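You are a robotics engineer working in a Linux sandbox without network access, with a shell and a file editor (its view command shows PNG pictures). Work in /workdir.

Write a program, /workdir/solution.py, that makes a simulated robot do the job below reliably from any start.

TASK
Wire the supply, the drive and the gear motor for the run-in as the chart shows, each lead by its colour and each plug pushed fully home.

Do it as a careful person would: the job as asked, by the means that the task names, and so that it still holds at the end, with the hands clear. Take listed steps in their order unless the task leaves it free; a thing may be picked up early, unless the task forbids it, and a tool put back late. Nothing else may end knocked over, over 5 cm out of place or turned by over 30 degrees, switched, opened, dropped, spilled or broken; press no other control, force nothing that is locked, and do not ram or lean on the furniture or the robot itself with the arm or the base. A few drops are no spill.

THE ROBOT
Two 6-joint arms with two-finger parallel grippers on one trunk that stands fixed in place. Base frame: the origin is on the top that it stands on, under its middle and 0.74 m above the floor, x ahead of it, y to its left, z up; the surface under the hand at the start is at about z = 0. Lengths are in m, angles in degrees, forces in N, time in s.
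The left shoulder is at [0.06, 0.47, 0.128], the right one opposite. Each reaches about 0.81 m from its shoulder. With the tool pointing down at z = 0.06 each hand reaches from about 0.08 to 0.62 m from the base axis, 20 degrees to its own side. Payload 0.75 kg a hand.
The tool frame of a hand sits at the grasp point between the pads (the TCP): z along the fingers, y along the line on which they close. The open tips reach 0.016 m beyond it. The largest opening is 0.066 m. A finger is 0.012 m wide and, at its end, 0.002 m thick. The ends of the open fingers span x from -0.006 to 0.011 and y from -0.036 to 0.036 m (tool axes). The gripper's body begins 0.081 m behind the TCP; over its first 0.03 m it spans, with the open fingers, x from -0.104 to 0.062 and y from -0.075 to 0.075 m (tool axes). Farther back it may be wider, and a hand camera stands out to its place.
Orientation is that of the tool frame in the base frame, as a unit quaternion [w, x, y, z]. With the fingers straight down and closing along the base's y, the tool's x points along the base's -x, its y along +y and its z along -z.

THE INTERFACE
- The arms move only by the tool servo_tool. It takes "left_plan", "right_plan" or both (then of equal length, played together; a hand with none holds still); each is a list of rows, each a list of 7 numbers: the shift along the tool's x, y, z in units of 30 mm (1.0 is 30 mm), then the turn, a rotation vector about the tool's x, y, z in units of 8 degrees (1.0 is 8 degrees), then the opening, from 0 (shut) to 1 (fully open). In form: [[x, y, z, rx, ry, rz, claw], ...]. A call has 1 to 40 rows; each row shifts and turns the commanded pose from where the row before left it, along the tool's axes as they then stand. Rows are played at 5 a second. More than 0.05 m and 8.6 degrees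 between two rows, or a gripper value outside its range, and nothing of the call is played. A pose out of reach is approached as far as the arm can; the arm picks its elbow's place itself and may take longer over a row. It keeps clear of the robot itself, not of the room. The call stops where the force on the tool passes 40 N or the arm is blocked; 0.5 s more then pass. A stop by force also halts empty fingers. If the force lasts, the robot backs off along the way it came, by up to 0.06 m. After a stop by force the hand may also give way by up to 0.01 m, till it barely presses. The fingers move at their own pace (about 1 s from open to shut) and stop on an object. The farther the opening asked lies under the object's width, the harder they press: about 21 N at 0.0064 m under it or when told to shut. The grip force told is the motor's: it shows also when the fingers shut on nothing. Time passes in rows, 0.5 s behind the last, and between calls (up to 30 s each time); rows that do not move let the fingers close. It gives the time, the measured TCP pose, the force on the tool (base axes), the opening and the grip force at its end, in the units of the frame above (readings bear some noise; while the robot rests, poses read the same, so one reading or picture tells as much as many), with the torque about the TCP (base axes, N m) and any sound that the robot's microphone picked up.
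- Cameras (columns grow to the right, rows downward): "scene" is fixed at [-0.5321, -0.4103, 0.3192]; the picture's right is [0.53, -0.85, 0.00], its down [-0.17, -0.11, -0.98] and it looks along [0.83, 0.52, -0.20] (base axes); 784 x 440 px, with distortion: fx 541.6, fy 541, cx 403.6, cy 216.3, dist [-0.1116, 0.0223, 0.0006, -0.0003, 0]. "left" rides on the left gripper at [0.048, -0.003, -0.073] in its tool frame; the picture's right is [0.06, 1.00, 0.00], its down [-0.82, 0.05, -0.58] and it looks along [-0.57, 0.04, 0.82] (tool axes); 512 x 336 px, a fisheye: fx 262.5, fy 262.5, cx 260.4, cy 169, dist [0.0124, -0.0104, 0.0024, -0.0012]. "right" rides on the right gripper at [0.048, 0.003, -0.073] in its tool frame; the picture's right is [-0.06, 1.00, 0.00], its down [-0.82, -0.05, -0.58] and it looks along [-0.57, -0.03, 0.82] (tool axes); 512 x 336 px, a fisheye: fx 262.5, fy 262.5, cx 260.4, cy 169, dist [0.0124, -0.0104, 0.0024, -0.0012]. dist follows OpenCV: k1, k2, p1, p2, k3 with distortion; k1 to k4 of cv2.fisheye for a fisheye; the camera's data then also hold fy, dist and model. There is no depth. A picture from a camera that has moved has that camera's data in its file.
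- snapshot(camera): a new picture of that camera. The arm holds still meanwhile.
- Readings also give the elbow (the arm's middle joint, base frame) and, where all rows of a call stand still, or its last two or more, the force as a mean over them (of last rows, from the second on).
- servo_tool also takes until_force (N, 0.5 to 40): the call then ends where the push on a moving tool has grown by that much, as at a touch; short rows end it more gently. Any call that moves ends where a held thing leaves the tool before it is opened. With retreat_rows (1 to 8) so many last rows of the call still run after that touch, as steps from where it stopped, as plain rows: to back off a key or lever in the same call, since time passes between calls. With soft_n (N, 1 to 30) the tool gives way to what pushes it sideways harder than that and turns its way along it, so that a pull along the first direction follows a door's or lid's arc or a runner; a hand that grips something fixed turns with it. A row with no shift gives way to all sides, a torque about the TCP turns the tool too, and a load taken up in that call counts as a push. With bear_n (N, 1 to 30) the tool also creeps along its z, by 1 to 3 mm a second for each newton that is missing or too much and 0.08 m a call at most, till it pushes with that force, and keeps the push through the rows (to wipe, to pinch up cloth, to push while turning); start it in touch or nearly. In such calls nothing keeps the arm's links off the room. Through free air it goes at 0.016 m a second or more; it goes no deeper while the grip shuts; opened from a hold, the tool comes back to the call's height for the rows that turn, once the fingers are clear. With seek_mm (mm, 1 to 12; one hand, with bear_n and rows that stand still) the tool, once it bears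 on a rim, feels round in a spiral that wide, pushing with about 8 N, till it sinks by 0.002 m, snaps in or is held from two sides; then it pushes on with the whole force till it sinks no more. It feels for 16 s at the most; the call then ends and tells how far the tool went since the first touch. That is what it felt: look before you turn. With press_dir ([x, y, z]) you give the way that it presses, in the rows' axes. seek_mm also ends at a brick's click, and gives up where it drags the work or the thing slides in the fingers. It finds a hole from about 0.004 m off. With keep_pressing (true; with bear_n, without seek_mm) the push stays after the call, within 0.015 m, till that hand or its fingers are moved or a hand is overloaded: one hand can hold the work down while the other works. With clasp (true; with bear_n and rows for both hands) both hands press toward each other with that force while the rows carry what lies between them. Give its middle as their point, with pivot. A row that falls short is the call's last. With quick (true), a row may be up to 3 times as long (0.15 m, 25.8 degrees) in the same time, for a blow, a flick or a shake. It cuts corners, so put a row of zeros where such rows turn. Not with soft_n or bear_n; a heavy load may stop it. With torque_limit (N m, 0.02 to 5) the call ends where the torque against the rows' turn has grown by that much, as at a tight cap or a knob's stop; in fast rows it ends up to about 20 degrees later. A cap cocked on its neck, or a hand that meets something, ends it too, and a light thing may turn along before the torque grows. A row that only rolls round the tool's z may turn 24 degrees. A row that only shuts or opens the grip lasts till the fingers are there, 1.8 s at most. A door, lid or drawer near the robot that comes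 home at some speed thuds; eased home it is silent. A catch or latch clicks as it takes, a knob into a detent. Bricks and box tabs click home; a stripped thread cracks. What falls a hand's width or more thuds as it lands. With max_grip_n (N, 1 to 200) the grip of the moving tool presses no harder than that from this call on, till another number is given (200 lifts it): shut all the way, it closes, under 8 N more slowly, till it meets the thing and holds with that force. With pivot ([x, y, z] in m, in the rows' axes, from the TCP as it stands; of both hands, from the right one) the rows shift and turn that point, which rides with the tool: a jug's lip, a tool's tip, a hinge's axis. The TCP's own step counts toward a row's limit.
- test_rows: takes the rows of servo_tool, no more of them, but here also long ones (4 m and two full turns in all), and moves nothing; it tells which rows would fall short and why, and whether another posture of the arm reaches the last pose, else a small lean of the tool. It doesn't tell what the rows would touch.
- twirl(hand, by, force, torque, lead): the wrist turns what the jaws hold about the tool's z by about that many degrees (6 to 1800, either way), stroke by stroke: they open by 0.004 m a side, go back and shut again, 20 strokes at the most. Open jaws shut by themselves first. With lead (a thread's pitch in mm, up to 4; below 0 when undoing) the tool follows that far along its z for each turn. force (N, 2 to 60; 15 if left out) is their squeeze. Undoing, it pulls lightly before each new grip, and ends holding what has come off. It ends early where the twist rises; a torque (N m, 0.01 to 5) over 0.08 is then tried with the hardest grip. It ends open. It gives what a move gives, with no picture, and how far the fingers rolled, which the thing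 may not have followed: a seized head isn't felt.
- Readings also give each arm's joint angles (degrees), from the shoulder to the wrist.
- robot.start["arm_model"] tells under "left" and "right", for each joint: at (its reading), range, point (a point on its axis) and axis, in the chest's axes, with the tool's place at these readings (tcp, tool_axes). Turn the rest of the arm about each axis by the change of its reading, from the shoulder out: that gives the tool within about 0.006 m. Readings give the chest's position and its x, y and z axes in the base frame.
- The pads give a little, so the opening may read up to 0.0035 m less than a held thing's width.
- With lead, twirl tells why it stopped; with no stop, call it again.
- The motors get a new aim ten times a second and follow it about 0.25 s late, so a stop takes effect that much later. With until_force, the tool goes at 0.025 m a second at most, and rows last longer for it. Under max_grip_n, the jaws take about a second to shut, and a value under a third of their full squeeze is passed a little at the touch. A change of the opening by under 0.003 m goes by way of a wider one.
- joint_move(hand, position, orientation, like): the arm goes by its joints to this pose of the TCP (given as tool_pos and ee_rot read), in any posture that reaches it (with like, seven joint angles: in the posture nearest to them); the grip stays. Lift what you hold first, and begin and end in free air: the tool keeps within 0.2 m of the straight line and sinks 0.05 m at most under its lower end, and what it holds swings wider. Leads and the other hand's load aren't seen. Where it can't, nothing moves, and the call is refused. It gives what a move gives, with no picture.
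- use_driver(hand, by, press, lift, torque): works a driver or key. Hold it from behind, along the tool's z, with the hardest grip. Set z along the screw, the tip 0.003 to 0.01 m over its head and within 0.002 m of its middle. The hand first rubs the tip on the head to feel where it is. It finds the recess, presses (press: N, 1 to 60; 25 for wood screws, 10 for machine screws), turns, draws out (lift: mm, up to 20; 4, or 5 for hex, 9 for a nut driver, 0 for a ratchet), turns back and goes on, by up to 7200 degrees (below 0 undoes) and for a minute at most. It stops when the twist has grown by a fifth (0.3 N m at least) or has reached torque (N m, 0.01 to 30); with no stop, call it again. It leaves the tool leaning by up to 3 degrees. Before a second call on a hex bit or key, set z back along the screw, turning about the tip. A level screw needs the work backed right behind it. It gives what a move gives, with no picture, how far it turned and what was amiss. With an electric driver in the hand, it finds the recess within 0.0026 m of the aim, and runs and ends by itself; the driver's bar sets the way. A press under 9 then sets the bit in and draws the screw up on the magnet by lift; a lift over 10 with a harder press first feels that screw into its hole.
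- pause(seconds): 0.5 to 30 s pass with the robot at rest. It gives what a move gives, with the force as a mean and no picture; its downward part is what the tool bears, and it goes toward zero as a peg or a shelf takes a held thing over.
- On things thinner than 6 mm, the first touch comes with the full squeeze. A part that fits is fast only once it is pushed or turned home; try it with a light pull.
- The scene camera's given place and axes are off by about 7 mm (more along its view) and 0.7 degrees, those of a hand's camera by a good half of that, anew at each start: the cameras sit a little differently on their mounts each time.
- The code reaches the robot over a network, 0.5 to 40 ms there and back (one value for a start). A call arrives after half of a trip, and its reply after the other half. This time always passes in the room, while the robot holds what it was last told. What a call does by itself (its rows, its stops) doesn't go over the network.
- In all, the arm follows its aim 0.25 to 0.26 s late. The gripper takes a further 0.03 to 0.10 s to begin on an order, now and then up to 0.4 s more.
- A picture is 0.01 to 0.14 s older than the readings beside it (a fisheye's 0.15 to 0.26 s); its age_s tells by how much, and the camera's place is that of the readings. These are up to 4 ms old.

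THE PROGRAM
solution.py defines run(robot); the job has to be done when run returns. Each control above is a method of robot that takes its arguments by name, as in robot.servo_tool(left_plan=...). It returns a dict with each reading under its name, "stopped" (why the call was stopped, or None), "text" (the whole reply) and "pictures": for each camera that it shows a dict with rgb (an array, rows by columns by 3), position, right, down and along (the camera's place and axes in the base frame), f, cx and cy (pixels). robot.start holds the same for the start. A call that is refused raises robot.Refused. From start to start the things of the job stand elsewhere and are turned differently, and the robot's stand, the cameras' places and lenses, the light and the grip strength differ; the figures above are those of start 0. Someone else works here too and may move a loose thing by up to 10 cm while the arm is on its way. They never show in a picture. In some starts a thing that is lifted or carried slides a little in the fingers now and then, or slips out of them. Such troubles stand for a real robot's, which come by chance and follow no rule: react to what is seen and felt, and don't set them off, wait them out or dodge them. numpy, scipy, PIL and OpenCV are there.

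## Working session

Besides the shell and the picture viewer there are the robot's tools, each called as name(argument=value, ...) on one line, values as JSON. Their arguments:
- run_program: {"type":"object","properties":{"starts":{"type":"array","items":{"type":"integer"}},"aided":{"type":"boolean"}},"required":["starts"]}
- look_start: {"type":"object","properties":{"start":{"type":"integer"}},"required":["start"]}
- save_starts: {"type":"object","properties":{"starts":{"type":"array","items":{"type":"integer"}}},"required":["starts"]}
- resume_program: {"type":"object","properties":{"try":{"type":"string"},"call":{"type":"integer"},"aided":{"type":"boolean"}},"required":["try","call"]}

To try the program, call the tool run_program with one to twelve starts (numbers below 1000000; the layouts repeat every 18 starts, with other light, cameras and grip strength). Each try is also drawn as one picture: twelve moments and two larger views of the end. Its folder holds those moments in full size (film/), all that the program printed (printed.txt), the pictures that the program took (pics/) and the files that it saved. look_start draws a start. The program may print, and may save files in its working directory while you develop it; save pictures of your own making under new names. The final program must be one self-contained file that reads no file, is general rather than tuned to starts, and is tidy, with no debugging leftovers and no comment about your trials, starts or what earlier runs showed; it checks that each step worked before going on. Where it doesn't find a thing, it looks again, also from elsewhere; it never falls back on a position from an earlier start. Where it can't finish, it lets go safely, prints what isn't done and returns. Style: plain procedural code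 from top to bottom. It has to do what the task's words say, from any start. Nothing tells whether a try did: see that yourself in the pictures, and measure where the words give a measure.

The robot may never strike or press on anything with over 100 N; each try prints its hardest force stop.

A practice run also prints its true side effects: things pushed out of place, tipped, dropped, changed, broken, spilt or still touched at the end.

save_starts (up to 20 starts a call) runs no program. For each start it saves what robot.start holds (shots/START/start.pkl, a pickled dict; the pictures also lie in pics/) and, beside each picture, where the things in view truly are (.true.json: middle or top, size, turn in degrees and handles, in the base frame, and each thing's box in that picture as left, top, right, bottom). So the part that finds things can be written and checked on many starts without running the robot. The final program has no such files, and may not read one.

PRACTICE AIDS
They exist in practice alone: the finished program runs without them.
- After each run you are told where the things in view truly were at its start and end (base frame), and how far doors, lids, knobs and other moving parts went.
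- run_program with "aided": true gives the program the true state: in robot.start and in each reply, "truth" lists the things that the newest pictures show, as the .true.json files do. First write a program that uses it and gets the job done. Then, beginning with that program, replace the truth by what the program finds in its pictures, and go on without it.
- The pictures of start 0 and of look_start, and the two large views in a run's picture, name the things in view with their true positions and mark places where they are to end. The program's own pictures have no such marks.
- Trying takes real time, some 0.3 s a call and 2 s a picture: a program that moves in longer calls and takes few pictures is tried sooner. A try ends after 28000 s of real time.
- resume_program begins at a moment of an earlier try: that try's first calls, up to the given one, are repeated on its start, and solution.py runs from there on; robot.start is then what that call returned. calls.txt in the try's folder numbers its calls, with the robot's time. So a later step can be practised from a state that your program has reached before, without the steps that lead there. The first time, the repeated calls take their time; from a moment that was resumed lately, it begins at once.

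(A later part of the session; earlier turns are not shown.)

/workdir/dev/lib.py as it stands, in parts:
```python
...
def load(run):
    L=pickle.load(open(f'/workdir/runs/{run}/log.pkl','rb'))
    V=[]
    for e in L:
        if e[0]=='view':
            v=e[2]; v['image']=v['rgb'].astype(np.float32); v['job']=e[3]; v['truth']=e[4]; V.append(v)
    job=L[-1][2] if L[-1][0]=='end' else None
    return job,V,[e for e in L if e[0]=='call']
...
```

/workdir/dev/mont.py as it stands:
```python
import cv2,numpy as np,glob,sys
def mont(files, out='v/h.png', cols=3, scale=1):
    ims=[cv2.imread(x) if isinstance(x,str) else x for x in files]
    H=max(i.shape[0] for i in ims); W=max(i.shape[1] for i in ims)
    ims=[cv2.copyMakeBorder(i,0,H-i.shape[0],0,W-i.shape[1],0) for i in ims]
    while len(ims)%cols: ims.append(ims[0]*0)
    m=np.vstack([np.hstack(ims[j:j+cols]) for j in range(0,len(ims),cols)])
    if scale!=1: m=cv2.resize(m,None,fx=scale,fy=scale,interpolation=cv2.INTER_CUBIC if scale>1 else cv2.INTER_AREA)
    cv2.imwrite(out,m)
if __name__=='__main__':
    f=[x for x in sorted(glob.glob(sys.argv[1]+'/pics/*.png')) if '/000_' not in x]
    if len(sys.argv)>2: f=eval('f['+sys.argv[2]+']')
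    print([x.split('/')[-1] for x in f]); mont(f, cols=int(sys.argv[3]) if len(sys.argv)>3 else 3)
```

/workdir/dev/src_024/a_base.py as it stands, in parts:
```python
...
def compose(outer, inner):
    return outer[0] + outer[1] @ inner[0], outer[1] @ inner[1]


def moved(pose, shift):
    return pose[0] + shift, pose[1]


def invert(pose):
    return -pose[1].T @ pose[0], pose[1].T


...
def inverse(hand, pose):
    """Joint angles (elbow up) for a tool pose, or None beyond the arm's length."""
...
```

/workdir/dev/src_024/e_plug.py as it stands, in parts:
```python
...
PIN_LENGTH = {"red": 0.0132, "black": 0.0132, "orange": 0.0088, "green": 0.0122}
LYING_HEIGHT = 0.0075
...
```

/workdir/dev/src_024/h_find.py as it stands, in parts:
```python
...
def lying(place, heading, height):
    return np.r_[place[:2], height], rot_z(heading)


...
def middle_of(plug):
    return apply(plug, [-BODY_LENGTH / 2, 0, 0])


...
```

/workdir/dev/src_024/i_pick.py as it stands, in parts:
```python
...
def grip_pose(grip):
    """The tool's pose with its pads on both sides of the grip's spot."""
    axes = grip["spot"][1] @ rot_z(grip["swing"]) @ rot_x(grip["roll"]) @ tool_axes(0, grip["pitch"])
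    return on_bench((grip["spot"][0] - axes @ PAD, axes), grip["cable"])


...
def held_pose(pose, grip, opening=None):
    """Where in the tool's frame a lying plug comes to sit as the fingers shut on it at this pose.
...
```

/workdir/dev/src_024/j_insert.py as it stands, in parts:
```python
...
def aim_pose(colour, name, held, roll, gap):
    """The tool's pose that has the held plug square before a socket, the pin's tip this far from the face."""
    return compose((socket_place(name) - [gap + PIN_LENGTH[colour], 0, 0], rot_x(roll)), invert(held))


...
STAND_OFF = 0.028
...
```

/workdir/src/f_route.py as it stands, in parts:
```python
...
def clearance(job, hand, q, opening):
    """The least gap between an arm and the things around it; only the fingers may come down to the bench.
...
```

```bash
cd /workdir; grep -n -A8 "^\[44\] pull" runs/024_start6/printed.txt | cut -c1-300;  grep -n -A6 "^\[259\] pull" runs/024_start6/printed.txt | cut -c1-300; grep -n -A6 "^\[102\] pull" runs/024_start7/printed.txt | cut -c1-300; cat /tmp/c.py; for s in 8 9; do echo "=== $s"; grep -v "^checkpoint" runs/024_start$s/printed.txt | grep -v "   push\|held\|home?\|close fit\|  tip" | cut -c1-150; done
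```

```text
6:[44] pull [-0.2096 -0.1974] to [-0.07  -0.409  0.265] -78 end [-0.1694  0.1536] -> [-0.1233 -0.1783] 104
7-checkpoint 51
8-[51] == LEAD red 0 [0, 0, 0, 1] {'red': -1.4, 'black': -1.0, 'orange': -0.6, 'green': -0.9}
9-[51] GRIP left red 24 V body [-0.098  0.226] 83 s/p/r 0 19 0  open 0.031 cost 0.0
10-[56] close fit 1.0 [0.  0.1 0. ] 0.2
11-[59] shut 0.0138 [ 0.5  1.2 -0.7]
12-[60] pull [-0.0979  0.2256] to [-0.1    0.399  0.19 ] 78 end [-0.1397 -0.1279] -> [-0.1273  0.0913] -92
13-checkpoint 62
14-[64]    held 0.85 [  9.9   0.1 -15.3] [ 0.3 19.5  0.1]
142:[259] pull [-0.117  -0.2692] to [-0.07  -0.309  0.09 ] -60 end [-0.1371 -0.2037] -> [-0.1371 -0.2037] 133
143-checkpoint 267
144-[267] == LEAD green 6 [0, 0, 0, 3] {'green': 1.0}
145-[269] survey right -0.11 0.21 0 [([-0.122, -0.242], -61, 0, 0.93), ([-0.08, -0.214], -36, 0, 0.82), ([-0.148, -0.189], 170, 0, 0.79)]
146-[269] GRIP right green motor ENCODER body [-0.122 -0.242] -61 s/p/r 0 29 0  open 0.031 cost 1.2
147-[271] not there [([-0.12, -0.246], -61, 21, 0.95), ([-0.148, -0.189], 170, 0, 0.79)]
148-checkpoint 270
41:[102] pull [-0.2027 -0.1128] to [-0.13  -0.349  0.215] -60 end [-0.1839  0.2408] -> [-0.1841 -0.072 ] 91
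42-checkpoint 110
43-[110] == LEAD green 2 [0, 0, 0, 1] {'red': -0.5, 'black': -1.0, 'green': -1.3}
44-[112] survey right -0.11 0.06 0 [([-0.085, 0.005], -57, 0, 0.98)]
45-[115] survey left -0.11 0.06 0 [([-0.084, 0.004], -54, 0, 1.0)]
46-[115] no grip for green
47-checkpoint 114
import sys; sys.path.insert(0,'/workdir/dev')
from lib import *
job,V,C=load(sys.argv[1]); a,b=int(sys.argv[2]),int(sys.argv[3])
for c in C:
    if a<=c[1]<=b:
        h='left' if 'left_plan' in c[3] or c[3].get('hand')=='left' else 'right'
        take_reading(job,c[4]); p=tool(job,h)
        print(c[1],c[2],h,len(c[3].get(h+'_plan',[])),p[0],tool_angles(p[1]).round(0),'q',job[h]['q'].round(0),'open',job[h]['opening'],job[h]['force'],c[4]['stopped'] or '',c[4].get('heard',''))
=== 8
[36] == LEAD green 0 [0, 0, 0, 0] {'red': -2.1, 'black': 0.7, 'orange': -0.7, 'green': -2.3}
[36] GRIP right green motor ENCODER body [-0.209 -0.083] -96 s/p/r 16 19 -11  open 0.036 cost 2.3
[43] shut 0.0148 [ 0.  -0.1  0. ]
[44] pull [-0.2066 -0.0826] to [-0.07  -0.369  0.265] -78 end [-0.1756  0.2717] -> [-0.1209 -0.1377] 103
   !! call 57 None [('heard', 'snap')]
[63] == LEAD green 1 [0, 0, 0, 0] {'red': -2.1, 'black': 0.7, 'orange': -0.7, 'green': -2.4}
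[65] survey right -0.11 0.21 0 [([-0.15, -0.147], 59, 0, 0.86)]
[65] GRIP right green ENCODER body [-0.15  -0.147] 59 s/p/r 0 19 0  open 0.024 cost 0.8
[72] shut 0.0142 [0.1 0.2 0. ]
[147] == LEAD green 1 [0, 0, 0, 1] {'red': -2.0, 'black': 0.7, 'orange': -0.3, 'green': -2.3}
[149] survey right -0.11 0.21 0 [([-0.103, -0.115], 43, 0, 0.98)]
[149] GRIP right green ENCODER body [-0.103 -0.115] 43 s/p/r 0 19 0  open 0.024 cost 0.2
[156] shut 0.0139 [ 0.6 -0.4 -0.4]
[233] == LEAD red 1 [0, 0, 0, 2] {'red': -2.0, 'black': 0.7, 'orange': -0.5, 'green': -1.7}
[233] GRIP left red 24 V body [-0.158  0.175] 93 s/p/r -8 19 11  open 0.033 cost 1.1
[236] not there [([-0.144, 0.158], 83, 0, 1.0), ([-0.138, -0.188], -94, 0, 1.0)]
[236] == LEAD red 1 [1, 0, 0, 2] {'red': -1.8, 'black': 2.0, 'orange': -0.5, 'green': -1.7}
[236] GRIP left red 24 V body [-0.144  0.158] 83 s/p/r 0 19 11  open 0.031 cost 0.5
[243] shut 0.0142 [0.  0.4 0.1]
[244] pull [-0.1443  0.1581] to [-0.07   0.319  0.09 ] 78 end [-0.1382 -0.1883] -> [-0.1265 -0.034 ] -98
   !! call 261 None [('heard', 'snap')]
[267] == LEAD red 2 [0, 0, 0, 2] {'red': -2.4, 'black': -1.0, 'orange': -0.7, 'green': -1.7}
[270] survey right -0.11 0.06 0 [([-0.119, 0.01], -83, 0, 0.98)]
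[270] GRIP right red + body [-0.119  0.01 ] -83 s/p/r 0 19 -5  open 0.024 cost 1.3
[277] shut 0.0141 [ 2.9 -0.3 -1.5]
   !! call 294 None [('heard', 'snap')]
[301] == LEAD green 3 [0, 0, 0, 2] {'black': -1.0, 'orange': 0.2, 'green': -3.4}
[301] GRIP right green ENCODER body [-0.07  -0.065] 28 s/p/r 0 19 0  open 0.031 cost 0.0
[303] not there [([-0.068, -0.061], 27, -90, 0.89)]
[303] == LEAD green 3 [0, 0, 0, 3] {'black': -1.0, 'orange': 0.6, 'green': -2.9}
[303] GRIP right green None cable [-0.096 -0.078] 40 s/p/r 0 0 -34 34.0 open 0.020 cost -1.8
[309] shut 0.0018 [0.1 0.8 0.5]
[310] lay down at [-0.1284 -0.1041  0.0142] [12.9043 -0.     34.    ]
[315] == LEAD black 3 [0, 0, 0, 4] {'black': -1.0, 'orange': -1.0, 'green': -0.2}
[315] GRIP left black None body [-0.04   0.259] 90 s/p/r 180 10 20  open 0.031 cost 2.6
[323] shut 0.0146 [-0.1  0.5 -0. ]
[324] lay down at [-0.0846  0.2114  0.0205] [-123.4512    9.3913   20.2836]
[329] == LEAD orange 3 [0, 1, 0, 4] {'black': 1.0, 'orange': -1.1, 'green': -0.2}
[329] GRIP right orange motor POWER body [-0.078 -0.226] -85 s/p/r 0 19 0  open 0.031 cost 0.0
[337] shut 0.014 [ 0.4 -0.8 -0.1]
[338] pull [-0.0771 -0.2258] to [-0.1   -0.351  0.165] -78 end [-0.1016  0.1296] -> [-0.1055 -0.0278] 86
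   !! call 351 None [('heard', 'snap')]
[357] == LEAD orange 4 [0, 1, 0, 4] {'black': 1.0, 'orange': -3.1, 'green': -1.3}
[359] survey right -0.11 0.06 0 [([-0.099, -0.028], 39, 0, 0.93)]
[359] GRIP right orange MOTOR body [-0.099 -0.028] 39 s/p/r 0 19 0  open 0.024 cost 0.8
[366] shut 0.0139 [-0.  -0.6 -0.2]
   !! call 382 None [('heard', 'snap')]
[390] == LEAD green 5 [0, 1, 0, 4] {'black': 1.0, 'green': -3.2}
[390] GRIP right green None body [-0.117 -0.069] 43 s/p/r 0 10 0  open 0.031 cost 5.0
[392] crowded 7.238707770729137 0.002209489037566481
[392] == LEAD green 5 [0, 1, 0, 5] {'black': 1.0, 'green': -0.9}
[392] GRIP right green None cable [-0.19  -0.164] 70 s/p/r 0 0 0  open 0.020 cost 6.2
[398] shut 0.0022 [-0.  -0.2 -0.2]
[399] lay down at [-0.0854 -0.1078  0.0157] [116.6674   0.       0.    ]
[404] == LEAD green 5 [0, 1, 0, 6] {'black': 1.0, 'green': 0.1}
[406] survey right -0.11 0.06 0 [([-0.134, -0.022], 81, 0, 0.88)]
[406] GRIP right green ENCODER body [-0.134 -0.022] 81 s/p/r 0 19 0  open 0.024 cost 1.1
[413] shut 0.0147 [-1.1  0.7 -0.8]
   !! call 427 None [('heard', 'snap')]
[433] == LEAD black 6 [0, 1, 0, 0] {'black': 1.0}
[436] survey left -0.11 0.21 0 [([-0.068, -0.144], -5, 0, 0.85)]
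[438] survey left -0.14 0.25 -20 [([-0.068, -0.144], -5, 0, 0.79)]
[440] survey left -0.11 0.06 0 [([-0.069, -0.141], -12, 0, 0.91)]
[442] survey left -0.05 0.2 -20 [([-0.069, -0.141], -12, 0, 0.91)]
[445] survey right -0.11 0.06 0 [([-0.068, -0.14], -19, 0, 1.0), ([-0.112, 0.132], 70, 0, 0.74)]
[445] GRIP left black None cable [-0.13   0.082] 70 s/p/r 0 0 0  open 0.020 cost 2.0
   !! call 451 None [('left hand out of reach, approached as far as the arm can', "row 1 (row 1: the arm would meet the robot's body; short by 0.004 m
[455] == LEAD black 6 [0, 2, 0, 0] {'black': 1.7}
[455] GRIP left black None cable [-0.128  0.088] 70 s/p/r 180 0 0  open 0.020 cost 3.4
   !! call 460 None [('left hand out of reach, approached as far as the arm can', "row 1 (row 1: the arm would meet the robot's body; short by 0.005 m
   !! call 462 None [('left hand out of reach, approached as far as the arm can', "row 1 (row 1: the arm would meet the robot's body; short by 0.01 m 
[465] == LEAD black 6 [0, 3, 0, 0] {'black': 2.4}
[465] GRIP left black None cable [-0.134  0.074] 70 s/p/r 180 0 -10  open 0.020 cost 3.0
[471] shut 0.0022 [ 1.2 -0.3  0.3]
[472] lay down at [-0.1308 -0.0312  0.0159] [-118.4485    0.      -10.    ]
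[477] == LEAD black 6 [0, 4, 0, 0] {'black': 3.1}
[480] survey right -0.11 0.06 0 [([-0.075, -0.152], 5, 0, 1.0), ([-0.092, 0.034], 41, 0, 1.0)]
[480] GRIP right black 0 V body [-0.092  0.034] 41 s/p/r 0 19 0  open 0.031 cost 2.0
[487] shut 0.0138 [1.  0.9 0.2]
[488] pull [-0.0917  0.0344] to [-0.1    0.199  0.09 ] 78 end [-0.0747 -0.1516] -> [-0.0747 -0.1516] -80
   !! call 509 None [('heard', 'snap')]
[516] == LEAD black 7 [0, 0, 0, 0] {'black': -3.1}
[519] survey right -0.11 0.21 0 []
[521] survey right -0.11 0.06 0 []
[524] survey left -0.11 0.06 0 []
[527] survey right -0.13 0.1 -20 []
[529] survey right -0.05 0.2 -20 [([-0.098, -0.104], -87, 0, 0.79)]
[529] GRIP right black None cable [-0.104 -0.004] 90 s/p/r 0 0 0  open 0.020 cost 3.9
[535] shut 0.0 [-0.7 -1.  -0.2]
[538] == LEAD black 7 [0, 1, 0, 0] {'black': -3.1}
[538] GRIP right black None cable [-0.098  0.008] 90 s/p/r 0 0 0  open 0.020 cost 3.9
[544] shut 0.0 [ 0.   0.1 -0.2]
[547] == LEAD black 7 [0, 2, 0, 0] {'black': -2.4}
[547] GRIP right black None cable [-0.1    0.024] 80 s/p/r 0 0 0  open 0.020 cost 5.2
[553] shut 0.0 [ 0.4  0.1 -0.1]
[556] == LEAD black 7 [0, 3, 0, 0] {'black': -1.7}
[556] GRIP right black None cable [-0.096  0.048] 80 s/p/r 0 0 0  open 0.020 cost 5.5
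[562] shut 0.0 [ 0.4 -1.1 -0.2]
[565] == LEAD black 7 [0, 4, 0, 0] {'black': -1.0}
[565] GRIP right black None cable [-0.1   -0.002] 90 s/p/r 0 15 0  open 0.020 cost 5.3
[571] shut 0.0001 [0.2 1.2 0.1]
[574] == LEAD black 7 [0, 5, 0, 0] {'black': -0.3}
[574] GRIP right black None cable [-0.102  0.008] 90 s/p/r -20 0 0  open 0.026 cost 5.9
[580] shut 0.0002 [-1.2  0.7 -0.1]
[583] == LEAD black 7 [0, 6, 0, 0] {'black': 0.4}
[583] GRIP right black None cable [-0.096  0.028] 90 s/p/r 0 0 -10  open 0.020 cost 6.5
[589] shut 0.0 [-0.3  0.1  0.1]
[592] == LEAD black 7 [0, 7, 0, 0] {'black': 1.1}
[592] GRIP right black None cable [-0.094  0.044] 90 s/p/r 0 0 -10  open 0.020 cost 6.5
[598] shut 0.0 [-0.6 -0.7 -0.3]
[601] == LEAD black 7 [0, 8, 0, 0] {'black': 1.8}
[601] GRIP right black None cable [-0.098  0.016] 90 s/p/r -160 0 0  open 0.026 cost 6.9
[607] shut 0.0 [ 0.5 -0.9 -0.2]
[610] == LEAD black 7 [0, 9, 0, 0] {'black': 2.5}
[610] GRIP right black None cable [-0.098 -0.004] 90 s/p/r 20 0 0  open 0.026 cost 7.1
[616] shut 0.0 [-0.7  0.1 -0. ]
[619] == LEAD black 7 [0, 10, 0, 0] {'black': 3.2}
[619] GRIP right black - body [-0.098 -0.104] -87 s/p/r 16 19 0  open 0.036 cost 11.4
[626] shut 0.0139 [-0.2 -1.2 -0.9]
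   !! call 701 None [('heard', 'snap')]
cpu 190 s, robot time 1322.8, calls 725
=== 9
[36] == LEAD red 0 [0, 0, 0, 0] {'red': -3.1, 'black': 2.4, 'orange': -0.8, 'green': -2.7}
[36] GRIP left red 24 V body [-0.128  0.162] 67 s/p/r 0 19 0  open 0.031 cost 0.0
[44] shut 0.014 [-0.6  0.3 -0.5]
[45] pull [-0.1282  0.1618] to [-0.07   0.379  0.265] 78 end [-0.2153 -0.1793] -> [-0.129   0.1498] -106
   !! call 61 None [('heard', 'snap')]
[68] == LEAD red 1 [0, 0, 0, 0] {'red': -3.0, 'black': -1.0, 'orange': -1.1, 'green': -2.7}
[70] survey left -0.11 0.21 0 []
[72] survey left -0.13 0.1 -20 [([-0.193, 0.128], -80, 0, 0.97)]
[72] GRIP left red + body [-0.193  0.128] -80 s/p/r 0 24 0  open 0.024 cost 3.1
[79] shut 0.0141 [3.7 2.  2.1]
   !! call 95 None [('heard', 'snap')]
[101] == LEAD green 2 [0, 0, 0, 0] {'black': -1.0, 'orange': -0.9, 'green': -2.9}
[101] GRIP right green motor ENCODER body [-0.17  -0.179] -94 s/p/r 8 19 -5  open 0.033 cost 1.0
[109] shut 0.0148 [ 0.3 -0.   0.1]
[110] pull [-0.1704 -0.1805] to [-0.07  -0.369  0.14 ] -78 end [-0.1762  0.1683] -> [-0.1418 -0.0377] 102
   !! call 123 None [('heard', 'snap')]
[129] == LEAD green 3 [0, 0, 0, 0] {'black': -1.0, 'orange': -1.1, 'green': -2.7}
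[131] survey right -0.11 0.06 0 [([-0.152, -0.054], 116, 0, 0.8)]
[131] GRIP right green ENCODER body [-0.152 -0.054] 116 s/p/r 0 19 0  open 0.031 cost 0.0
[133] not there [([-0.151, -0.053], 116, -90, 0.99)]
[133] == LEAD green 3 [0, 0, 0, 1] {'black': -1.0, 'orange': 1.3, 'green': -5.7}
[133] GRIP right green None cable [-0.144 -0.066] 120 s/p/r 0 0 -34 34.0 open 0.013 cost -1.4
[139] shut 0.0058 [0.9 1.4 1.5]
[140] lay down at [-0.1576 -0.1995  0.0142] [74.2657 -0.     34.    ]
[145] == LEAD green 3 [0, 0, 0, 2] {'black': -1.0, 'orange': -1.1, 'green': -1.3}
[147] survey right -0.11 0.21 0 []
[149] survey right -0.14 0.25 -20 [([-0.183, -0.173], 48, 0, 0.93)]
[149] GRIP right green ENCODER body [-0.183 -0.173] 48 s/p/r 0 19 0  open 0.031 cost 0.0
[156] shut 0.0151 [ 1.1 -1.4 -0.4]
   !! call 173 None [('heard', 'snap')]
[180] == LEAD black 4 [0, 0, 0, 0] {'black': -1.0, 'orange': -0.8}
[180] GRIP left black 0 V body [-0.06   0.216] 80 s/p/r -8 24 -5  open 0.033 cost 0.9
[188] shut 0.0141 [-0.4  0.9 -0.7]
[189] pull [-0.0608  0.2152] to [-0.07   0.339  0.09 ] 78 end [-0.1444 -0.1286] -> [-0.1247 -0.0142] -98
   !! call 203 None [('heard', 'snap')]
[209] == LEAD black 5 [0, 0, 0, 0] {'black': -3.1, 'orange': -1.1}
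[211] survey left -0.11 0.06 0 []
[214] survey right -0.11 0.06 0 []
[217] survey left -0.13 0.1 -20 [([-0.139, -0.0], -112, 0, 0.59)]
[217] GRIP left black - body [-0.139 -0.   ] -112 s/p/r 0 19 0  open 0.024 cost 4.0
[224] shut 0.014 [ 2.7 -0.4  2.7]
   !! call 243 None [('heard', 'snap')]
[249] == LEAD orange 6 [0, 0, 0, 0] {'orange': -1.1}
[249] GRIP right orange None body [-0.126 -0.199] -91 s/p/r 0 10 0  open 0.031 cost 5.0
[252] not there [([-0.125, -0.175], -77, 0, 1.0), ([-0.025, 0.07], -8, 0, 0.97)]
[252] == LEAD orange 6 [0, 0, 1, 0] {'orange': -1.1}
[252] GRIP right orange None cable [-0.116 -0.062] 100 s/p/r 0 0 0  open 0.020 cost 4.4
[254] not there [([-0.125, -0.175], -77, 0, 1.0), ([-0.025, 0.07], -8, 0, 0.97), ([-0.058, 0.099], -3, 0, 0.96)]
[254] == LEAD orange 6 [0, 0, 2, 0] {'orange': -0.4}
[254] GRIP right orange None cable [-0.146 -0.08 ] 100 s/p/r 180 0 0  open 0.020 cost 3.5
[260] shut 0.0027 [-2.2 -0.6  0.3]
[261] lay down at [-0.1298  0.0548  0.0157] [-52.5792   0.       0.    ]
[266] == LEAD orange 6 [0, 0, 3, 0] {'orange': 2.1}
[269] survey left -0.11 0.06 0 [([-0.062, 0.123], -39, 0, 1.0), ([-0.098, -0.04], -48, 0, 1.0)]
[269] GRIP left orange None body [-0.098 -0.04 ] -48 s/p/r 0 10 0  open 0.031 cost 1.3
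[276] shut 0.014 [ 0.2 -0.6  0.3]
[277] lay down at [-0.119  -0.0606  0.0184] [-30.  10.   0.]
[282] == LEAD orange 6 [0, 0, 4, 0] {'orange': 3.0}
[285] survey right -0.11 0.06 0 [([-0.118, -0.06], -37, 0, 1.0), ([-0.062, 0.123], -39, 0, 0.42)]
[285] GRIP right orange motor POWER body [-0.118 -0.06 ] -37 s/p/r 0 19 0  open 0.031 cost 0.7
[292] shut 0.0138 [ 0.4 -1.  -0.9]
[293] pull [-0.1165 -0.0612] to [-0.1   -0.231  0.115] 0 end [-0.0618  0.1226] -> [-0.1144  0.0031] 70
   !! call 306 None [('heard', 'snap')]
[312] == LEAD orange 7 [0, 0, 0, 0] {'orange': -3.1}
[314] survey right -0.11 0.06 0 [([-0.099, 0.066], 75, 0, 0.93)]
[314] GRIP right orange None cable [-0.122  0.   ] 60 s/p/r 0 0 0  open 0.020 cost 2.6
[320] shut 0.0002 [-0.3  0.1  0.1]
[323] == LEAD orange 7 [0, 0, 1, 0] {'orange': -3.1}
[323] GRIP right orange None cable [-0.118  0.008] 60 s/p/r 180 0 0  open 0.020 cost 3.0
[329] shut 0.0014 [-0.4 -0.2  0.2]
[330] lay down at [-0.1331 -0.049   0.0157] [-126.5425    0.        0.    ]
[335] == LEAD orange 7 [0, 0, 2, 0] {'orange': -2.4}
[337] survey right -0.11 0.06 0 [([-0.106, 0.01], 41, 0, 1.0)]
[337] GRIP right orange MOTOR body [-0.106  0.01 ] 41 s/p/r 0 19 0  open 0.024 cost 1.3
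[344] shut 0.0141 [0.7 2.6 1.1]
   !! call 359 None [('heard', 'snap')]
cpu 126 s, robot time 785.8, calls 384
```

```bash
cd /workdir; export OMP_NUM_THREADS=1; python3 /tmp/c.py 024_start6 43 51 | cut -c1-220; echo; python3 /tmp/c.py 024_start6 258 267 | cut -c1-220; echo; python3 /tmp/c.py 024_start7 101 110 | cut -c1-220; cat dev/lib.py
```

```text
43 servo_tool right 5 [-0.207 -0.197  0.021] [-77.  19. -12.] q [ 89.  10. 123.  10.  69. 164.] open 0.0147 [0.44 1.88 6.77]  
44 servo_tool right 11 [-0.199 -0.171  0.087] [-77.  18. -11.] q [ 88.   6. 113.   9.  83. 165.] open 0.0147 [ 0.1 -0.5 -5. ]  
45 servo_tool right 20 [-0.07  -0.41   0.279] [-78.  19.  -0.] q [ 48. -39. 116. -14. 116. 120.] open 0.0147 [ 0.2   1.5  -5.48]  
46 servo_tool right 3 [-0.07  -0.41   0.279] [-78.  19.   0.] q [ 48. -39. 116. -14. 116. 120.] open 0.0147 [0.3 2.9 1.7]  
47 servo_tool right 17 [-0.115 -0.245  0.078] [-56.  19. -12.] q [ 77.  -3. 127.  -3.  80. 137.] open 0.0147 [-1.24 -6.47 -0.5 ]  
48 servo_tool right 10 [-0.115 -0.267  0.022] [-56.  19. -12.] q [ 75.   1. 136.  -4.  66. 137.] open 0.0147 [-0.7  5.  14.8]  
49 servo_tool right 3 [-0.116 -0.267  0.022] [-56.  18. -12.] q [ 75.   1. 136.  -4.  66. 137.] open 0.0147 [-1.1  1.7  4.8]  
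50 servo_tool right 4 [-0.121 -0.27   0.023] [-56.  18. -13.] q [ 76.   1. 136.  -2.  67. 137.] open 0.0372 [-8.44 -2.   11.9 ]  
51 servo_tool right 11 [-0.119 -0.243  0.084] [-56.  18. -13.] q [ 77.  -3. 126.  -2.  81. 136.] open 0.0399 [-0.1 -1.9 -4.8]  

258 servo_tool right 5 [-0.112 -0.268  0.021] [-78.  19.  -5.] q [ 73.  -0. 137.  -3.  64. 156.] open 0.015 [3.55 2.53 8.12]  
259 servo_tool right 11 [-0.111 -0.246  0.084] [-78.  18.  -5.] q [ 74.  -6. 128.  -2.  79. 155.] open 0.0149 [ 0.6 -1.  -5.4]  
260 servo_tool right 7 [-0.07  -0.31   0.104] [-60.  19.  -0.] q [ 68. -20. 138. -13.  78. 134.] open 0.0149 [1.58 6.48 0.39]  
261 servo_tool right 3 [-0.07  -0.31   0.104] [-60.  19.  -0.] q [ 68. -20. 138. -13.  78. 134.] open 0.0149 [-0.9  0.3 -1.4]  
262 servo_tool right 8 [-0.078 -0.296  0.146] [-61.  19.   0.] q [ 71. -22. 130. -12.  87. 134.] open 0.0149 [-0.2  0.2 -4.5]  
263 servo_tool right 9 [-0.125 -0.219  0.076] [-58.  19.  -5.] q [ 82.  -1. 125.  -6.  77. 145.] open 0.0149 [-0.63 -6.37  0.18]  
264 servo_tool right 10 [-0.12  -0.24   0.021] [-58.  19.  -5.] q [ 80.   3. 133.  -7.  65. 145.] open 0.0149 [-1.4  3.7  8.4]  
265 servo_tool right 3 [-0.12  -0.24   0.021] [-59.  19.  -5.] q [ 80.   3. 133.  -7.  65. 146.] open 0.0149 [-0.5 -0.1  3.9]  
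266 servo_tool right 4 [-0.12  -0.239  0.021] [-58.  19.  -5.] q [ 80.   3. 133.  -7.  65. 145.] open 0.0349 [-0.23 -0.02  0.19]  
267 servo_tool right 11 [-0.125 -0.217  0.084] [-58.  18.  -6.] q [ 82.  -2. 123.  -5.  79. 144.] open 0.0349 [ 0.   1.5 -4.9]  

101 servo_tool right 5 [-0.201 -0.113  0.019] [-76.  19.  -5.] q [ 93.  15. 116.   5.  68. 168.] open 0.0151 [ 0.1  -0.31  7.15]  
102 servo_tool right 11 [-0.2   -0.089  0.084] [-76.  19.  -5.] q [ 93.  11. 106.   5.  81. 168.] open 0.0151 [-1.6  1.8 -3.7]  
103 servo_tool right 19 [-0.131 -0.349  0.227] [-60.  19.  -0.] q [ 85. -48. 130.  -8. 113. 140.] open 0.0149 [ 0.13  2.23 -3.32]  
104 servo_tool right 3 [-0.13  -0.349  0.227] [-60.  19.  -0.] q [ 84. -48. 130.  -8. 113. 140.] open 0.0149 [-0.1  2.1  0.1]  
105 servo_tool right 8 [-0.137 -0.338  0.27 ] [-60.  19.  -0.] q [ 88. -44. 120.  -8. 119. 142.] open 0.0149 [ 0.9 -4.5 -4.8]  
106 servo_tool right 24 [-0.101  0.022  0.075] [-58.  19.  -6.] q [ 83.  32.  75.  -4.  91. 142.] open 0.0149 [-1.02 -9.46 -1.13]  
107 servo_tool right 10 [-0.095  0.001  0.02 ] [-58.  19.  -6.] q [ 82.  33.  85.  -4.  80. 142.] open 0.0149 [-0.3 -2.2  3.2]  
108 servo_tool right 3 [-0.095  0.001  0.02 ] [-59.  19.  -6.] q [ 82.  33.  85.  -4.  80. 143.] open 0.0149 [0.5 2.8 1.7]  
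109 servo_tool right 4 [-0.095  0.001  0.02 ] [-58.  19.  -6.] q [ 82.  33.  85.  -4.  80. 142.] open 0.0397 [0.22 2.21 0.06]  
110 servo_tool right 11 [-0.101  0.023  0.084] [-58.  19.  -6.] q [ 83.  32.  73.  -4.  93. 141.] open 0.0397 [-1.1 -6.3 -0.9]  
import sys,pickle,time,glob,json
sys.path.insert(0,'/workdir/dev')
from mont import mont
exec(''.join(open(f).read() for f in sorted(glob.glob('/workdir/src/*.py'))))
note=print
np.set_printoptions(precision=3,suppress=True,linewidth=200)
def load(run):
    L=pickle.load(open(f'/workdir/runs/{run}/log.pkl','rb'))
    V=[]
    for e in L:
        if e[0]=='view':
            v=e[2]; v['image']=v['rgb'].astype(np.float32); v['job']=e[3]; v['truth']=e[4]; V.append(v)
    job=L[-1][2] if L[-1][0]=='end' else None
    return job,V,[e for e in L if e[0]=='call']
def crop(v,c,w,h=None,size=500,gain=1.0):
    h=h or w; S=size/(2*w); o=np.array(c,float)-[w,h]
    im=cv2.warpAffine(np.clip(v['rgb'][...,::-1]*float(gain),0,255).astype(np.uint8),np.array([[S,0,-o[0]*S],[0,S,-o[1]*S]]),(size,int(size*h/w)),flags=cv2.INTER_CUBIC)
    def dots(P,col,r=1):
        for p in np.atleast_2d(P): cv2.circle(im,tuple(np.round((p-o)*S).astype(int).tolist()),r,col,-1)
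    return im,dots
def label(im,t): cv2.putText(im,str(t),(5,20),0,0.6,(0,255,255),2); return im
def recal(job,V):
    """redo the start-up calibration on logged views"""
    job['bench']=job['rough bench'].copy(); job['views']=[]
    for h in HANDS: job[h]['errors']=np.zeros(18); job[h]['fingers']=None
    assume_bench(job,job['rough bench'])
    for h in HANDS:
        vs=[]
        for v in V:
            if v['hand']!=h: continue
            known=sum(len(w['discs']) for w in vs)>=6
            v['open']=finger_distance(job,v); v['discs']=disc_edges(v,camera_of(job,v),16 if known else 45); vs.append(v); job['views'].append(v)
            if 2<len(vs)<9: job[h]['fingers']=finger_edges(job,vs)
            if len(vs)<9: calibrate(job)
        for v in vs: v['open']=finger_distance(job,v); v['discs']=disc_edges(v,camera_of(job,v),6)
        calibrate(job)
def wobbled(job,v,s=0.3):
    if not v['discs']: return np.zeros(6)
    return least_squares(lambda w: disc_misses(v,camera_of(job,dict(v,q=v['q']+w)),v['discs'])/0.4+job[v['hand']]['errors'][17]/0.4,np.zeros(6),np.zeros(6),np.full(6,s))
def aims(job0,C,hand):
    """commanded joint angles after each call, from a known command"""
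    pose=forward(hand,job0[hand]['aim']); out=[]; job={h:{} for h in HANDS}
    for c in C:
        if c[2]=='servo_tool' and hand+'_plan' in c[3]:
            for r in c[3][hand+'_plan']: pose=compose(pose,(np.array(r[:3])*0.03,turn(np.array(r[3:6])*8)))
            take_reading(job,c[4]); out.append((c[1],inverse(hand,pose),job[hand]['q'].copy(),c[4]))
    return out
TOT={'red':0.054,'black':0.054,'orange':0.050,'green':0.053}
def draw_map(job,spots=False,S=1.5):
    im=np.full(MAP_GRID.shape[:2]+(3,),235.)
    BG={'red':(0,0,220),'black':(0,0,0),'orange':(0,140,255),'green':(0,160,0)}
    for c in COLOURS: a=job['map'][c][...,None]; im=im*(1-a)+a*BG[c]
    im=cv2.resize(im[::-1,::-1].astype(np.uint8),None,fx=S,fy=S); H,W=im.shape[:2]
    P=lambda p:(int(W-1-(p[1]-MAP_GRID[0,0,1])/MAP_CELL*S),int(H-1-(p[0]-MAP_GRID[0,0,0])/MAP_CELL*S))
    for b in BOXES: cv2.rectangle(im,P(b[0]),P(b[1]),(150,150,150))
    for c in COLOURS:
        for p,s in job['lying'][c]: cv2.arrowedLine(im,P(middle_of(p)),P(apply(p,[0.02,0,0])),(255,0,255),1,tipLength=0.3); cv2.putText(im,'%s%d'%(c[0],s*100),P(apply(p,[0.02,0,0])),0,0.4,(255,0,0))
        if spots:
            for p,s in cable_spots(job,c): cv2.line(im,P(apply(p,[0,.005,0])),P(apply(p,[0,-.005,0])),(255,200,0))
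    return im

def show_held(pose):
    pose = compose((np.zeros(3), tool_axes(0)), pose)
    return (pose[0] * 1000).round(1), Rotation.from_matrix(pose[1]).as_euler('ZYX', degrees=True).round(1)
def show_grip(g):
    return g['hand'], g['colour'], g['socket'], 'cable' if g['cable'] else 'body', g['spot'][0][:2].round(3), round(heading_of(g['spot'])), 's/p/r', g['swing'], g['pitch'], g['roll'], g['last roll'] if g['last roll'] != g['roll'] else '', 'open %.3f cost %.1f' % (g['opening'], g['cost'])
def at_truth(job,v,t,half=0.035,size=360,gain=1.2):
    p=apply(invert(camera_of(job,v)),apply(invert(bench_pose(job['bench'])),t['centre']))
    return crop(v,project(v,p),half/np.linalg.norm(p)*v['f'],size=size,gain=gain)
```

```bash
cd /workdir; export OMP_NUM_THREADS=1; cat > /tmp/d1.py <<'E'
import sys; sys.path.insert(0,'/workdir/dev')
from lib import *
job,V,C=load('024_start6')
job=pickle.load(open('runs/024_start6/check35.pkl','rb')) if glob.glob('runs/024_start6/check35.pkl') else None
print(sorted(glob.glob('runs/024_start6/check*'))[:5])
print(job['bench'], job['right']['errors'][:6])
plug=lying(np.zeros(2),0,LYING_HEIGHT)
for pitch in (14,16,17,18,19,20,22,24,29,34):
    grip = {"colour": 'green', "plug": plug, "spot": (middle_of(plug), plug[1]), "cable": False, "swing": 0, "pitch": pitch, "roll": 0}
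    held=held_pose(grip_pose(grip),grip)
    before = aim_pose('green','motor ENCODER', held, 0, STAND_OFF)
    poses = aim_pose('green','motor ENCODER', held, 0, -PIN_LENGTH['green']), before, moved(before, [0, 0, 0.03])
    out=[]
    for p in poses:
        q=inverse('right',compose(invert(job['right']['footing']),p))-job['right']['errors'][:6]
        out.append((q.round(0).tolist(), round(clearance(job,'right',q,0.024),4)))
    print(pitch,out)
E
python3 /tmp/d1.py
```

```text
['runs/024_start6/check112.pkl', 'runs/024_start6/check124.pkl', 'runs/024_start6/check142.pkl', 'runs/024_start6/check154.pkl', 'runs/024_start6/check172.pkl']
[ 0.238 -0.008  0.481] [ 1.146  0.098 -0.353 -2.514 -1.785  0.635]
14 [([57.0, -15.0, 142.0, -14.0, 49.0, 68.0], np.float64(-0.0103)), ([67.0, -18.0, 145.0, -15.0, 51.0, 77.0], np.float64(0.0221)), ([67.0, -22.0, 141.0, -13.0, 59.0, 75.0], np.float64(0.0221))]
16 [([59.0, -15.0, 142.0, -17.0, 48.0, 71.0], np.float64(-0.0076)), ([68.0, -19.0, 146.0, -18.0, 51.0, 81.0], np.float64(0.0266)), ([69.0, -23.0, 142.0, -16.0, 58.0, 78.0], np.float64(0.0266))]
17 [([59.0, -15.0, 143.0, -18.0, 48.0, 73.0], np.float64(-0.006)), ([69.0, -19.0, 146.0, -19.0, 51.0, 83.0], np.float64(0.0289)), ([69.0, -23.0, 142.0, -17.0, 58.0, 80.0], np.float64(0.0289))]
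18 [([60.0, -16.0, 143.0, -20.0, 48.0, 75.0], np.float64(-0.0043)), ([70.0, -19.0, 146.0, -20.0, 51.0, 85.0], np.float64(0.0313)), ([70.0, -23.0, 143.0, -18.0, 58.0, 81.0], np.float64(0.0313))]
19 [([61.0, -16.0, 144.0, -21.0, 47.0, 77.0], np.float64(-0.0025)), ([71.0, -19.0, 146.0, -22.0, 51.0, 87.0], np.float64(0.0336)), ([71.0, -23.0, 143.0, -20.0, 58.0, 83.0], np.float64(0.0336))]
20 [([62.0, -16.0, 144.0, -23.0, 47.0, 79.0], np.float64(-0.0005)), ([72.0, -19.0, 147.0, -23.0, 51.0, 89.0], np.float64(0.036)), ([72.0, -23.0, 143.0, -21.0, 58.0, 85.0], np.float64(0.036))]
22 [([64.0, -16.0, 145.0, -26.0, 47.0, 83.0], np.float64(0.0035)), ([74.0, -19.0, 147.0, -26.0, 51.0, 93.0], np.float64(0.0408)), ([74.0, -23.0, 144.0, -23.0, 58.0, 88.0], np.float64(0.0408))]
24 [([65.0, -16.0, 146.0, -29.0, 47.0, 87.0], np.float64(0.005)), ([76.0, -19.0, 148.0, -29.0, 52.0, 96.0], np.float64(0.0452)), ([76.0, -23.0, 145.0, -26.0, 59.0, 92.0], np.float64(0.0452))]
29 [([70.0, -16.0, 148.0, -37.0, 48.0, 97.0], np.float64(0.005)), ([81.0, -18.0, 149.0, -36.0, 53.0, 106.0], np.float64(0.0438)), ([81.0, -23.0, 146.0, -32.0, 60.0, 100.0], np.float64(0.0452))]
34 [([74.0, -15.0, 149.0, -45.0, 49.0, 107.0], np.float64(0.0051)), ([86.0, -17.0, 150.0, -42.0, 55.0, 115.0], np.float64(0.038)), ([86.0, -22.0, 147.0, -38.0, 62.0, 108.0], np.float64(0.0453))]
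```

```bash
cd /workdir; export OMP_NUM_THREADS=1; cat /tmp/v2.py; cat /tmp/g.py; grep -A45 "^\[65\] GRIP" runs/024_start8/printed.txt | cut -c1-120
```

```text
import sys; sys.path.insert(0,'/workdir/dev')
from lib import *
ims=[]
for spec in sys.argv[1:]:
    run,ns=spec.split(':'); job,V,C=load(run); ns=eval('[%s]'%ns)
    for n in ns:
        v=min(V,key=lambda v:abs(v['n']-n))
        ims.append(label(np.clip(v['rgb'][...,::-1]*1.25,0,255).astype(np.uint8).copy(),'%s %d %s'%(run[4:],v['n'],v['hand'])))
mont(ims,cols=3)
import sys; sys.path.insert(0,'/workdir/dev')
from lib import *
ims=[]
for run in sys.argv[1].split(','):
    job,V,C=load(run)
    for v in V:
        if v['n'] in eval(sys.argv[2]) or True:
            j=v['job']; cam=camera_of(j,v)
            for t in v['truth'] or []:
                if t['name']=='green plug':
                    p=apply(invert(bench_pose(j['bench'])),t['centre'])
                    if np.linalg.norm(p-cam[0])<0.125 and p[2]<0.02 and inside(v,project(v,apply(invert(cam),p)),20):
                        im,_=at_truth(j,v,t,half=0.03,size=200,gain=1.3); ims.append(label(im,'%s %d'%(run[-2:],v['n'])))
mont(ims,cols=7)
print(len(ims),t)
[65] GRIP right green ENCODER body [-0.15  -0.147] 59 s/p/r 0 19 0  open 0.024 cost 0.8
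[69] close fit 1.0 [-0.   0.4  0. ] 0.9
[72] shut 0.0142 [0.1 0.2 0. ]
checkpoint 74
[76]    held 0.89 [ 10.8  -0.2 -15.9] [-0.4 19.2  0.9]
[76]    tip [-27.1  -1.7  -0.7] off [-0.2 -0.4 -0.4]
[82]    push 1 [-0.2  0.2 -0.2] [-2.4 -4.1  1.3] [0. 0. 0.]
[83]    push 4 [ 0.1  0.7 -0.7] [-6.7 -6.   0.5] [0. 0. 0.]
[84]    push 8 [ 0.1  1.1 -1.2] [-10.4  -5.3   1.9] [0. 0. 0.]
[85]    push 11 [ 0.2  2.2 -2.3] [-14.1  -8.6   2.5] [0. 0. 0.]
[86]    held 0.78 [ 10.6  -0.8 -16. ] [-1.3 18.8 -2.5]
[86]    held 0.72 [ 12.    0.1 -13.7] [ 0.4  6.4 -0.3]
[86]    held 0.71 [ 12.8   0.7 -13.1] [ 1.7 -3.   0.5]
[86]    tip [ 0.   0.5 -2.5] off [-0.1  0.5 -0.3]
[88]    held 0.92 [ 10.8  -0.4 -15.9] [-0.8 18.6 -0.3]
[88]    tip [-28.    0.2  -0.7] off [-0.5  0.3  0.3]
[92]    push 0 [ 0.3 -1.5 -0.4] [-3.5 -4.7 -0.4] [0. 0. 0.]
[93]    push 4 [ 0.4 -0.5 -0.9] [-5.6 -4.5  0.6] [0. 0. 0.]
[94]    push 7 [ 0.5  0.4 -1.5] [-7.7 -4.9  0.3] [0. 0. 0.]
[95]    push 11 [ 0.7  1.3 -2.2] [-12.2  -8.    0.9] [0. 0. 0.]
[96]    held 0.8 [ 10.7  -0.9 -15.9] [-1.5 18.3 -3.3]
[96]    held 0.8 [ 11.9  -0.6 -13.4] [-0.6  6.7 -1.6]
[96]    held 0.78 [ 12.8   0.6 -12.7] [ 1.6 -3.6  1.5]
[96]    tip [ 0.1  0.7 -1.9] off [0.  0.2 0.1]
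[98]    held 0.88 [ 11.   -0.4 -15.9] [-0.7 18.2 -0.7]
[98]    tip [-28.1   0.5  -0.8] off [ 0.  -0.1  0.1]
[102]    push 1 [-0.2  0.   0.1] [-2.7 -3.8  0.7] [0. 0. 0.]
[103]    push 4 [-0.1  0.6 -0.5] [-7.1 -6.   1.3] [0. 0. 0.]
[104]    push 8 [ 0.2  1.8 -2. ] [-9.5 -6.1  0.7] [0. 0. 0.]
[105]    push 11 [ 0.4  2.1 -2.4] [-12.7  -7.8  -0.9] [0. 0. 0.]
[106]    held 0.8 [ 10.7  -0.7 -15.6] [-1.1 17.9 -3.9]
[106]    held 0.69 [ 11.9  -0.1 -13.5] [ 0.4  7.2 -1.8]
[106]    held 0.69 [ 12.8   1.1 -12.6] [ 2.9 -4.9  0.5]
[106]    tip [ 0.1  1.5 -0.7] off [-0.1  0.1 -0.1]
[108]    held 0.88 [ 10.9  -0.6 -15.9] [-1.  17.9 -1. ]
[108]    tip [-27.8   0.8  -0.4] off [-0.2 -0.  -0.1]
[115]    push 2 [-0.   0.1 -0.3] [-3.9 -6.8  0.4] [0. 0. 0.]
[116]    push 5 [ 0.2  0.6 -0.7] [-7.1 -2.6  2.5] [0. 0. 0.]
[117]    push 9 [ 0.3  1.6 -1.4] [-11.1  -6.    0.3] [0. 0. 0.]
[118]    push 12 [ 0.5  1.9 -1.7] [-15.5  -4.5   2.3] [0. 0. 0.]
[119]    held 0.78 [ 10.7  -0.7 -15.7] [-1.2 17.6 -3.4]
[119]    held 0.68 [ 11.9  -0.1 -13.5] [ 0.3  6.7 -1.4]
[119]    held 0.69 [ 12.9   1.1 -12.9] [ 2.7 -5.6  1. ]
[119]    tip [ 0.2  1.4 -2.8] off [-0.1  0.3 -0.1]
[121]    held 0.88 [ 11.   -0.2 -15.8] [-0.2 17.6 -0.5]
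[121]    tip [-27.7   0.8   0.2] off [-0.4  0.2  0. ]
```

```bash
cd /workdir; export OMP_NUM_THREADS=1; python3 /tmp/g.py 024_start6,024_start7,024_start8,024_start9 "[]"
```

```text
14 {'name': 'wiring chart', 'centre': [0.478, -0.042, 0.142], 'size': [0.42, 0.165, 0.284], 'yaw': -91.0, 'tilt': 0, 'foot_top_z': [0.0, 0.284]}
```

View /workdir/v/h.png

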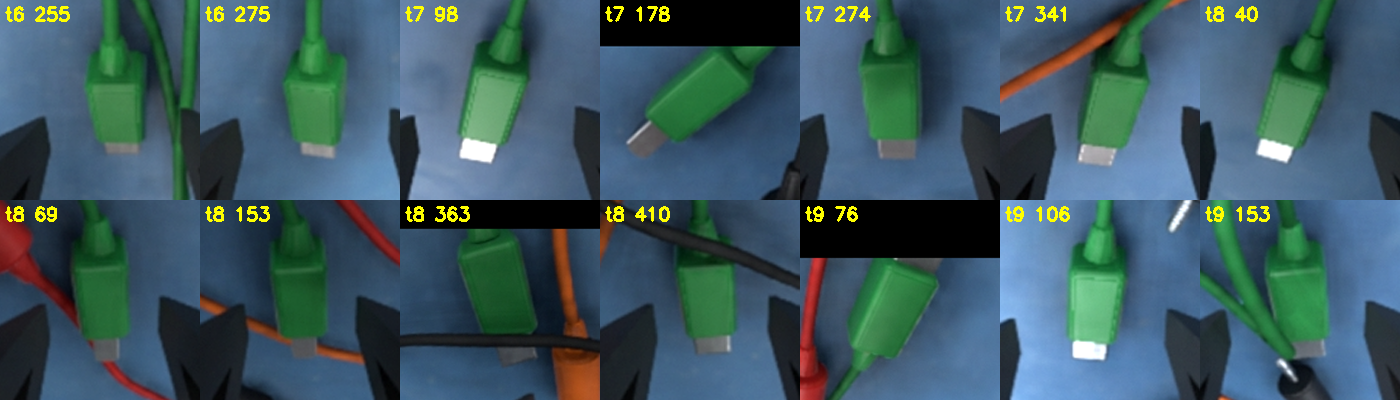

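```bash
cd /workdir; export OMP_NUM_THREADS=1; python3 /tmp/v2.py 024_start8:521,529,532,621,623,630 024_start7:301,305,339; grep -A200 "^\[619\] GRIP" runs/024_start8/printed.txt | grep -v "held\|home" | cut -c1-110 | head -60
```

```text
[619] GRIP right black - body [-0.098 -0.104] -87 s/p/r 16 19 0  open 0.036 cost 11.4
[623] close fit 0.4 [-1.3 -4.6  0. ] -13.0
[626] shut 0.0139 [-0.2 -1.2 -0.9]
checkpoint 628
[630]    tip [-20.6  -1.7  -3. ] off [-0.6  0.  -0. ]
[634]    push 1 [ 0.5 -0.1  0. ] [-1.6 -6.4 -0.3] [0. 0. 0.]
[635]    push 5 [4.7 0.7 0.1] [-1.1 -0.7  1.2] [0. 0. 0.]
[636]    push 8 [ 7.   0.1 -0.2] [ 0.   5.5 -0.9] [ 0.  -0.5 -0.1]
[637]    push 12 [ 9.1  0.3 -0.8] [-4.5 -4.6  1.3] [ 0.  -0.4  0. ]
[638]    push 15 [ 9.5  0.2 -0.6] [-5.4 -6.8 -0.5] [ 0.  -0.6  0.5]
[639]    push 19 [10.2  0.5 -1. ] [-7.8 -8.2  2.2] [ 0.  -0.7  0.8]
[640]    push 22 [10.7  0.4 -1. ] [-9.8 -8.   2.6] [ 0.  -1.   1.2]
[641]    push 26 [12.9  0.6 -1.4] [-11.5  -9.7   2.9] [ 0.  -1.2  1.6]
[642]    push 29 [12.9  0.6 -1.3] [-11.9  -7.6  -9.1] [ 0.  -1.5  2.2]
[643]    push 33 [13.   0.7 -1.4] [-15.5  -6.3   0.9] [ 0.  -1.7  2.5]
[644]    push 36 [13.2  0.7 -1.8] [-18.1 -11.9   3.7] [ 0.  -2.1  2.8]
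[645]    push 40 [13.3  0.7 -2.4] [-20.8 -16.3   1.1] [ 0.  -2.4  3.3]
[646]    tip [12.   1.2 -1.9] off [ 0.2 -0.  -0.3]
[648]    tip [-27.7   0.3  -0.1] off [-0.5  0.   0.2]
[652]    push 1 [0.6 0.4 0. ] [-2.1 -6.7  0.3] [0. 0. 0.]
[653]    push 4 [ 4.   0.6 -0. ] [-0.9 -7.6 -0.3] [0. 0. 0.]
[654]    push 8 [ 6.  -0.2 -0.6] [-0.2  5.4 -4.7] [ 0.  -0.4  0. ]
[655]    push 11 [ 7.1  0.2 -1.5] [-2.  -6.  -0.3] [ 0.  -0.2  0.4]
[656]    push 15 [ 8.2  0.5 -1.2] [-3.2 -1.4 -7. ] [ 0.  -0.3  1.4]
[657]    push 18 [ 8.6  0.4 -1. ] [-5.4  0.2 -7.4] [ 0.  -0.5  1.9]
[658]    push 22 [ 9.2  0.6 -1. ] [-7.  -2.4 -5.8] [ 0.  -0.8  2.4]
[659]    push 25 [10.1  0.5 -0.9] [-10.   -8.5  -5.6] [ 0.  -1.1  2.6]
[660]    push 29 [11.9  0.7 -1.4] [-14.4 -10.8   2.8] [ 0.  -1.3  2.8]
[661]    push 32 [12.   0.9 -1.4] [-13.2  -1.8  -3.7] [ 0.  -1.7  3.3]
[662]    push 36 [12.1  0.9 -1.4] [-16.   -6.4  -4. ] [ 0.  -2.1  3.7]
[663]    push 39 [12.6  1.4 -1.9] [-21.2 -17.3   1.7] [ 0.  -2.4  3.9]
[664]    tip [11.5  1.1 -1.1] off [ 0.3  0.2 -0.3]
[666]    tip [-27.2  -0.2  -0.2] off [-0.4 -0.   0.1]
[673]    push 1 [1.2 0.5 1.4] [-0.4 -4.4  0.5] [0. 0. 0.]
[674]    push 4 [4.2 0.1 0.2] [-2.7 -5.9  0.1] [0. 0. 0.]
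[675]    push 8 [ 4.7  1.1 -0.2] [-3.3 -3.   0.7] [ 0.   0.  -0.1]
[676]    push 11 [ 7.   0.4 -1.9] [-0.1  9.6 -3.3] [ 0.  -0.8 -0.1]
[677]    push 15 [ 7.2  0.4 -1.5] [-4.7 -0.7 -7.9] [ 0.  -1.   1.1]
[678]    push 18 [8.  0.6 0.4] [-7.5 -5.9 -5.8] [ 0.  -1.   1.9]
[679]    push 22 [ 8.8  0.6 -0.3] [-12.  -11.2   3.1] [ 0.  -1.2  1.3]
[680]    push 25 [11.2  0.8 -0.6] [-12.7  -9.7   3.3] [ 0.  -1.5  1.2]
[681]    push 29 [11.6  0.8 -0.9] [-14.2 -11.4   3.4] [ 0.  -1.8  1.2]
[682]    push 32 [11.6  0.9 -1.1] [-16.8 -13.2   4. ] [ 0.  -2.2  1.3]
[683]    push 36 [11.8  1.1 -1.5] [-19.3 -15.4   3.6] [ 0.  -2.6  1.5]
[684]    tip [11.2  1.3  0.2] off [ 0.1 -0.  -0.2]
[686]    tip [-27.6  -0.2  -1.1] off [-0.6  0.3  0.2]
[690]    push 0 [ 0.8 -0.9 -0.3] [-2.1 -6.2  0.7] [0. 0. 0.]
[691]    push 4 [ 3.8 -0.1 -0.2] [-1.3 -7.6 -0.7] [0. 0. 0.]
[692]    push 7 [5.1 0.  0. ] [-3.2 -5.5  1. ] [0.  0.  0.1]
[693]    push 11 [5.4 0.5 0.1] [-6.4 -9.7  3.3] [ 0.  0. -0.]
[694]    push 14 [ 5.5  0.7 -0.2] [-8.5 -6.4  5.1] [ 0.  -0.3 -0.2]
[695]    push 18 [ 5.6  0.9 -0.5] [-11.4 -11.3   4.4] [ 0.  -0.6 -0.3]
[696]    push 21 [ 5.8  1.1 -0.5] [-13.4 -11.4   5.7] [ 0.  -1.2 -0.3]
[697]    push 25 [ 5.9  1.3 -1.1] [-15.9 -11.6   6.5] [ 0.  -2.  -0.3]
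[698]    push 28 [12.2  0.8 -1.2] [-14.3  -7.8   4.8] [ 0.  -2.6 -0.1]
[699]    push 32 [12.7  0.8 -1.9] [-14.9 -11.4   3.3] [ 0.  -2.9  0.3]
[700]    push 35 [13.9  0.8 -2.2] [-16.2  -8.3   4.2] [ 0.  -3.1  1. ]
   !! call 701 None [('heard', 'snap')]
[701]    push 39 [17.3  0.7 -2.8] [-15.6 -10.2   0.1] [ 0.  -3.4  2. ]
[702]    push 41 [18.1  0.9 -3. ] [-17.8 -12.4   0.9] [ 0.  -3.4  2. ]
```

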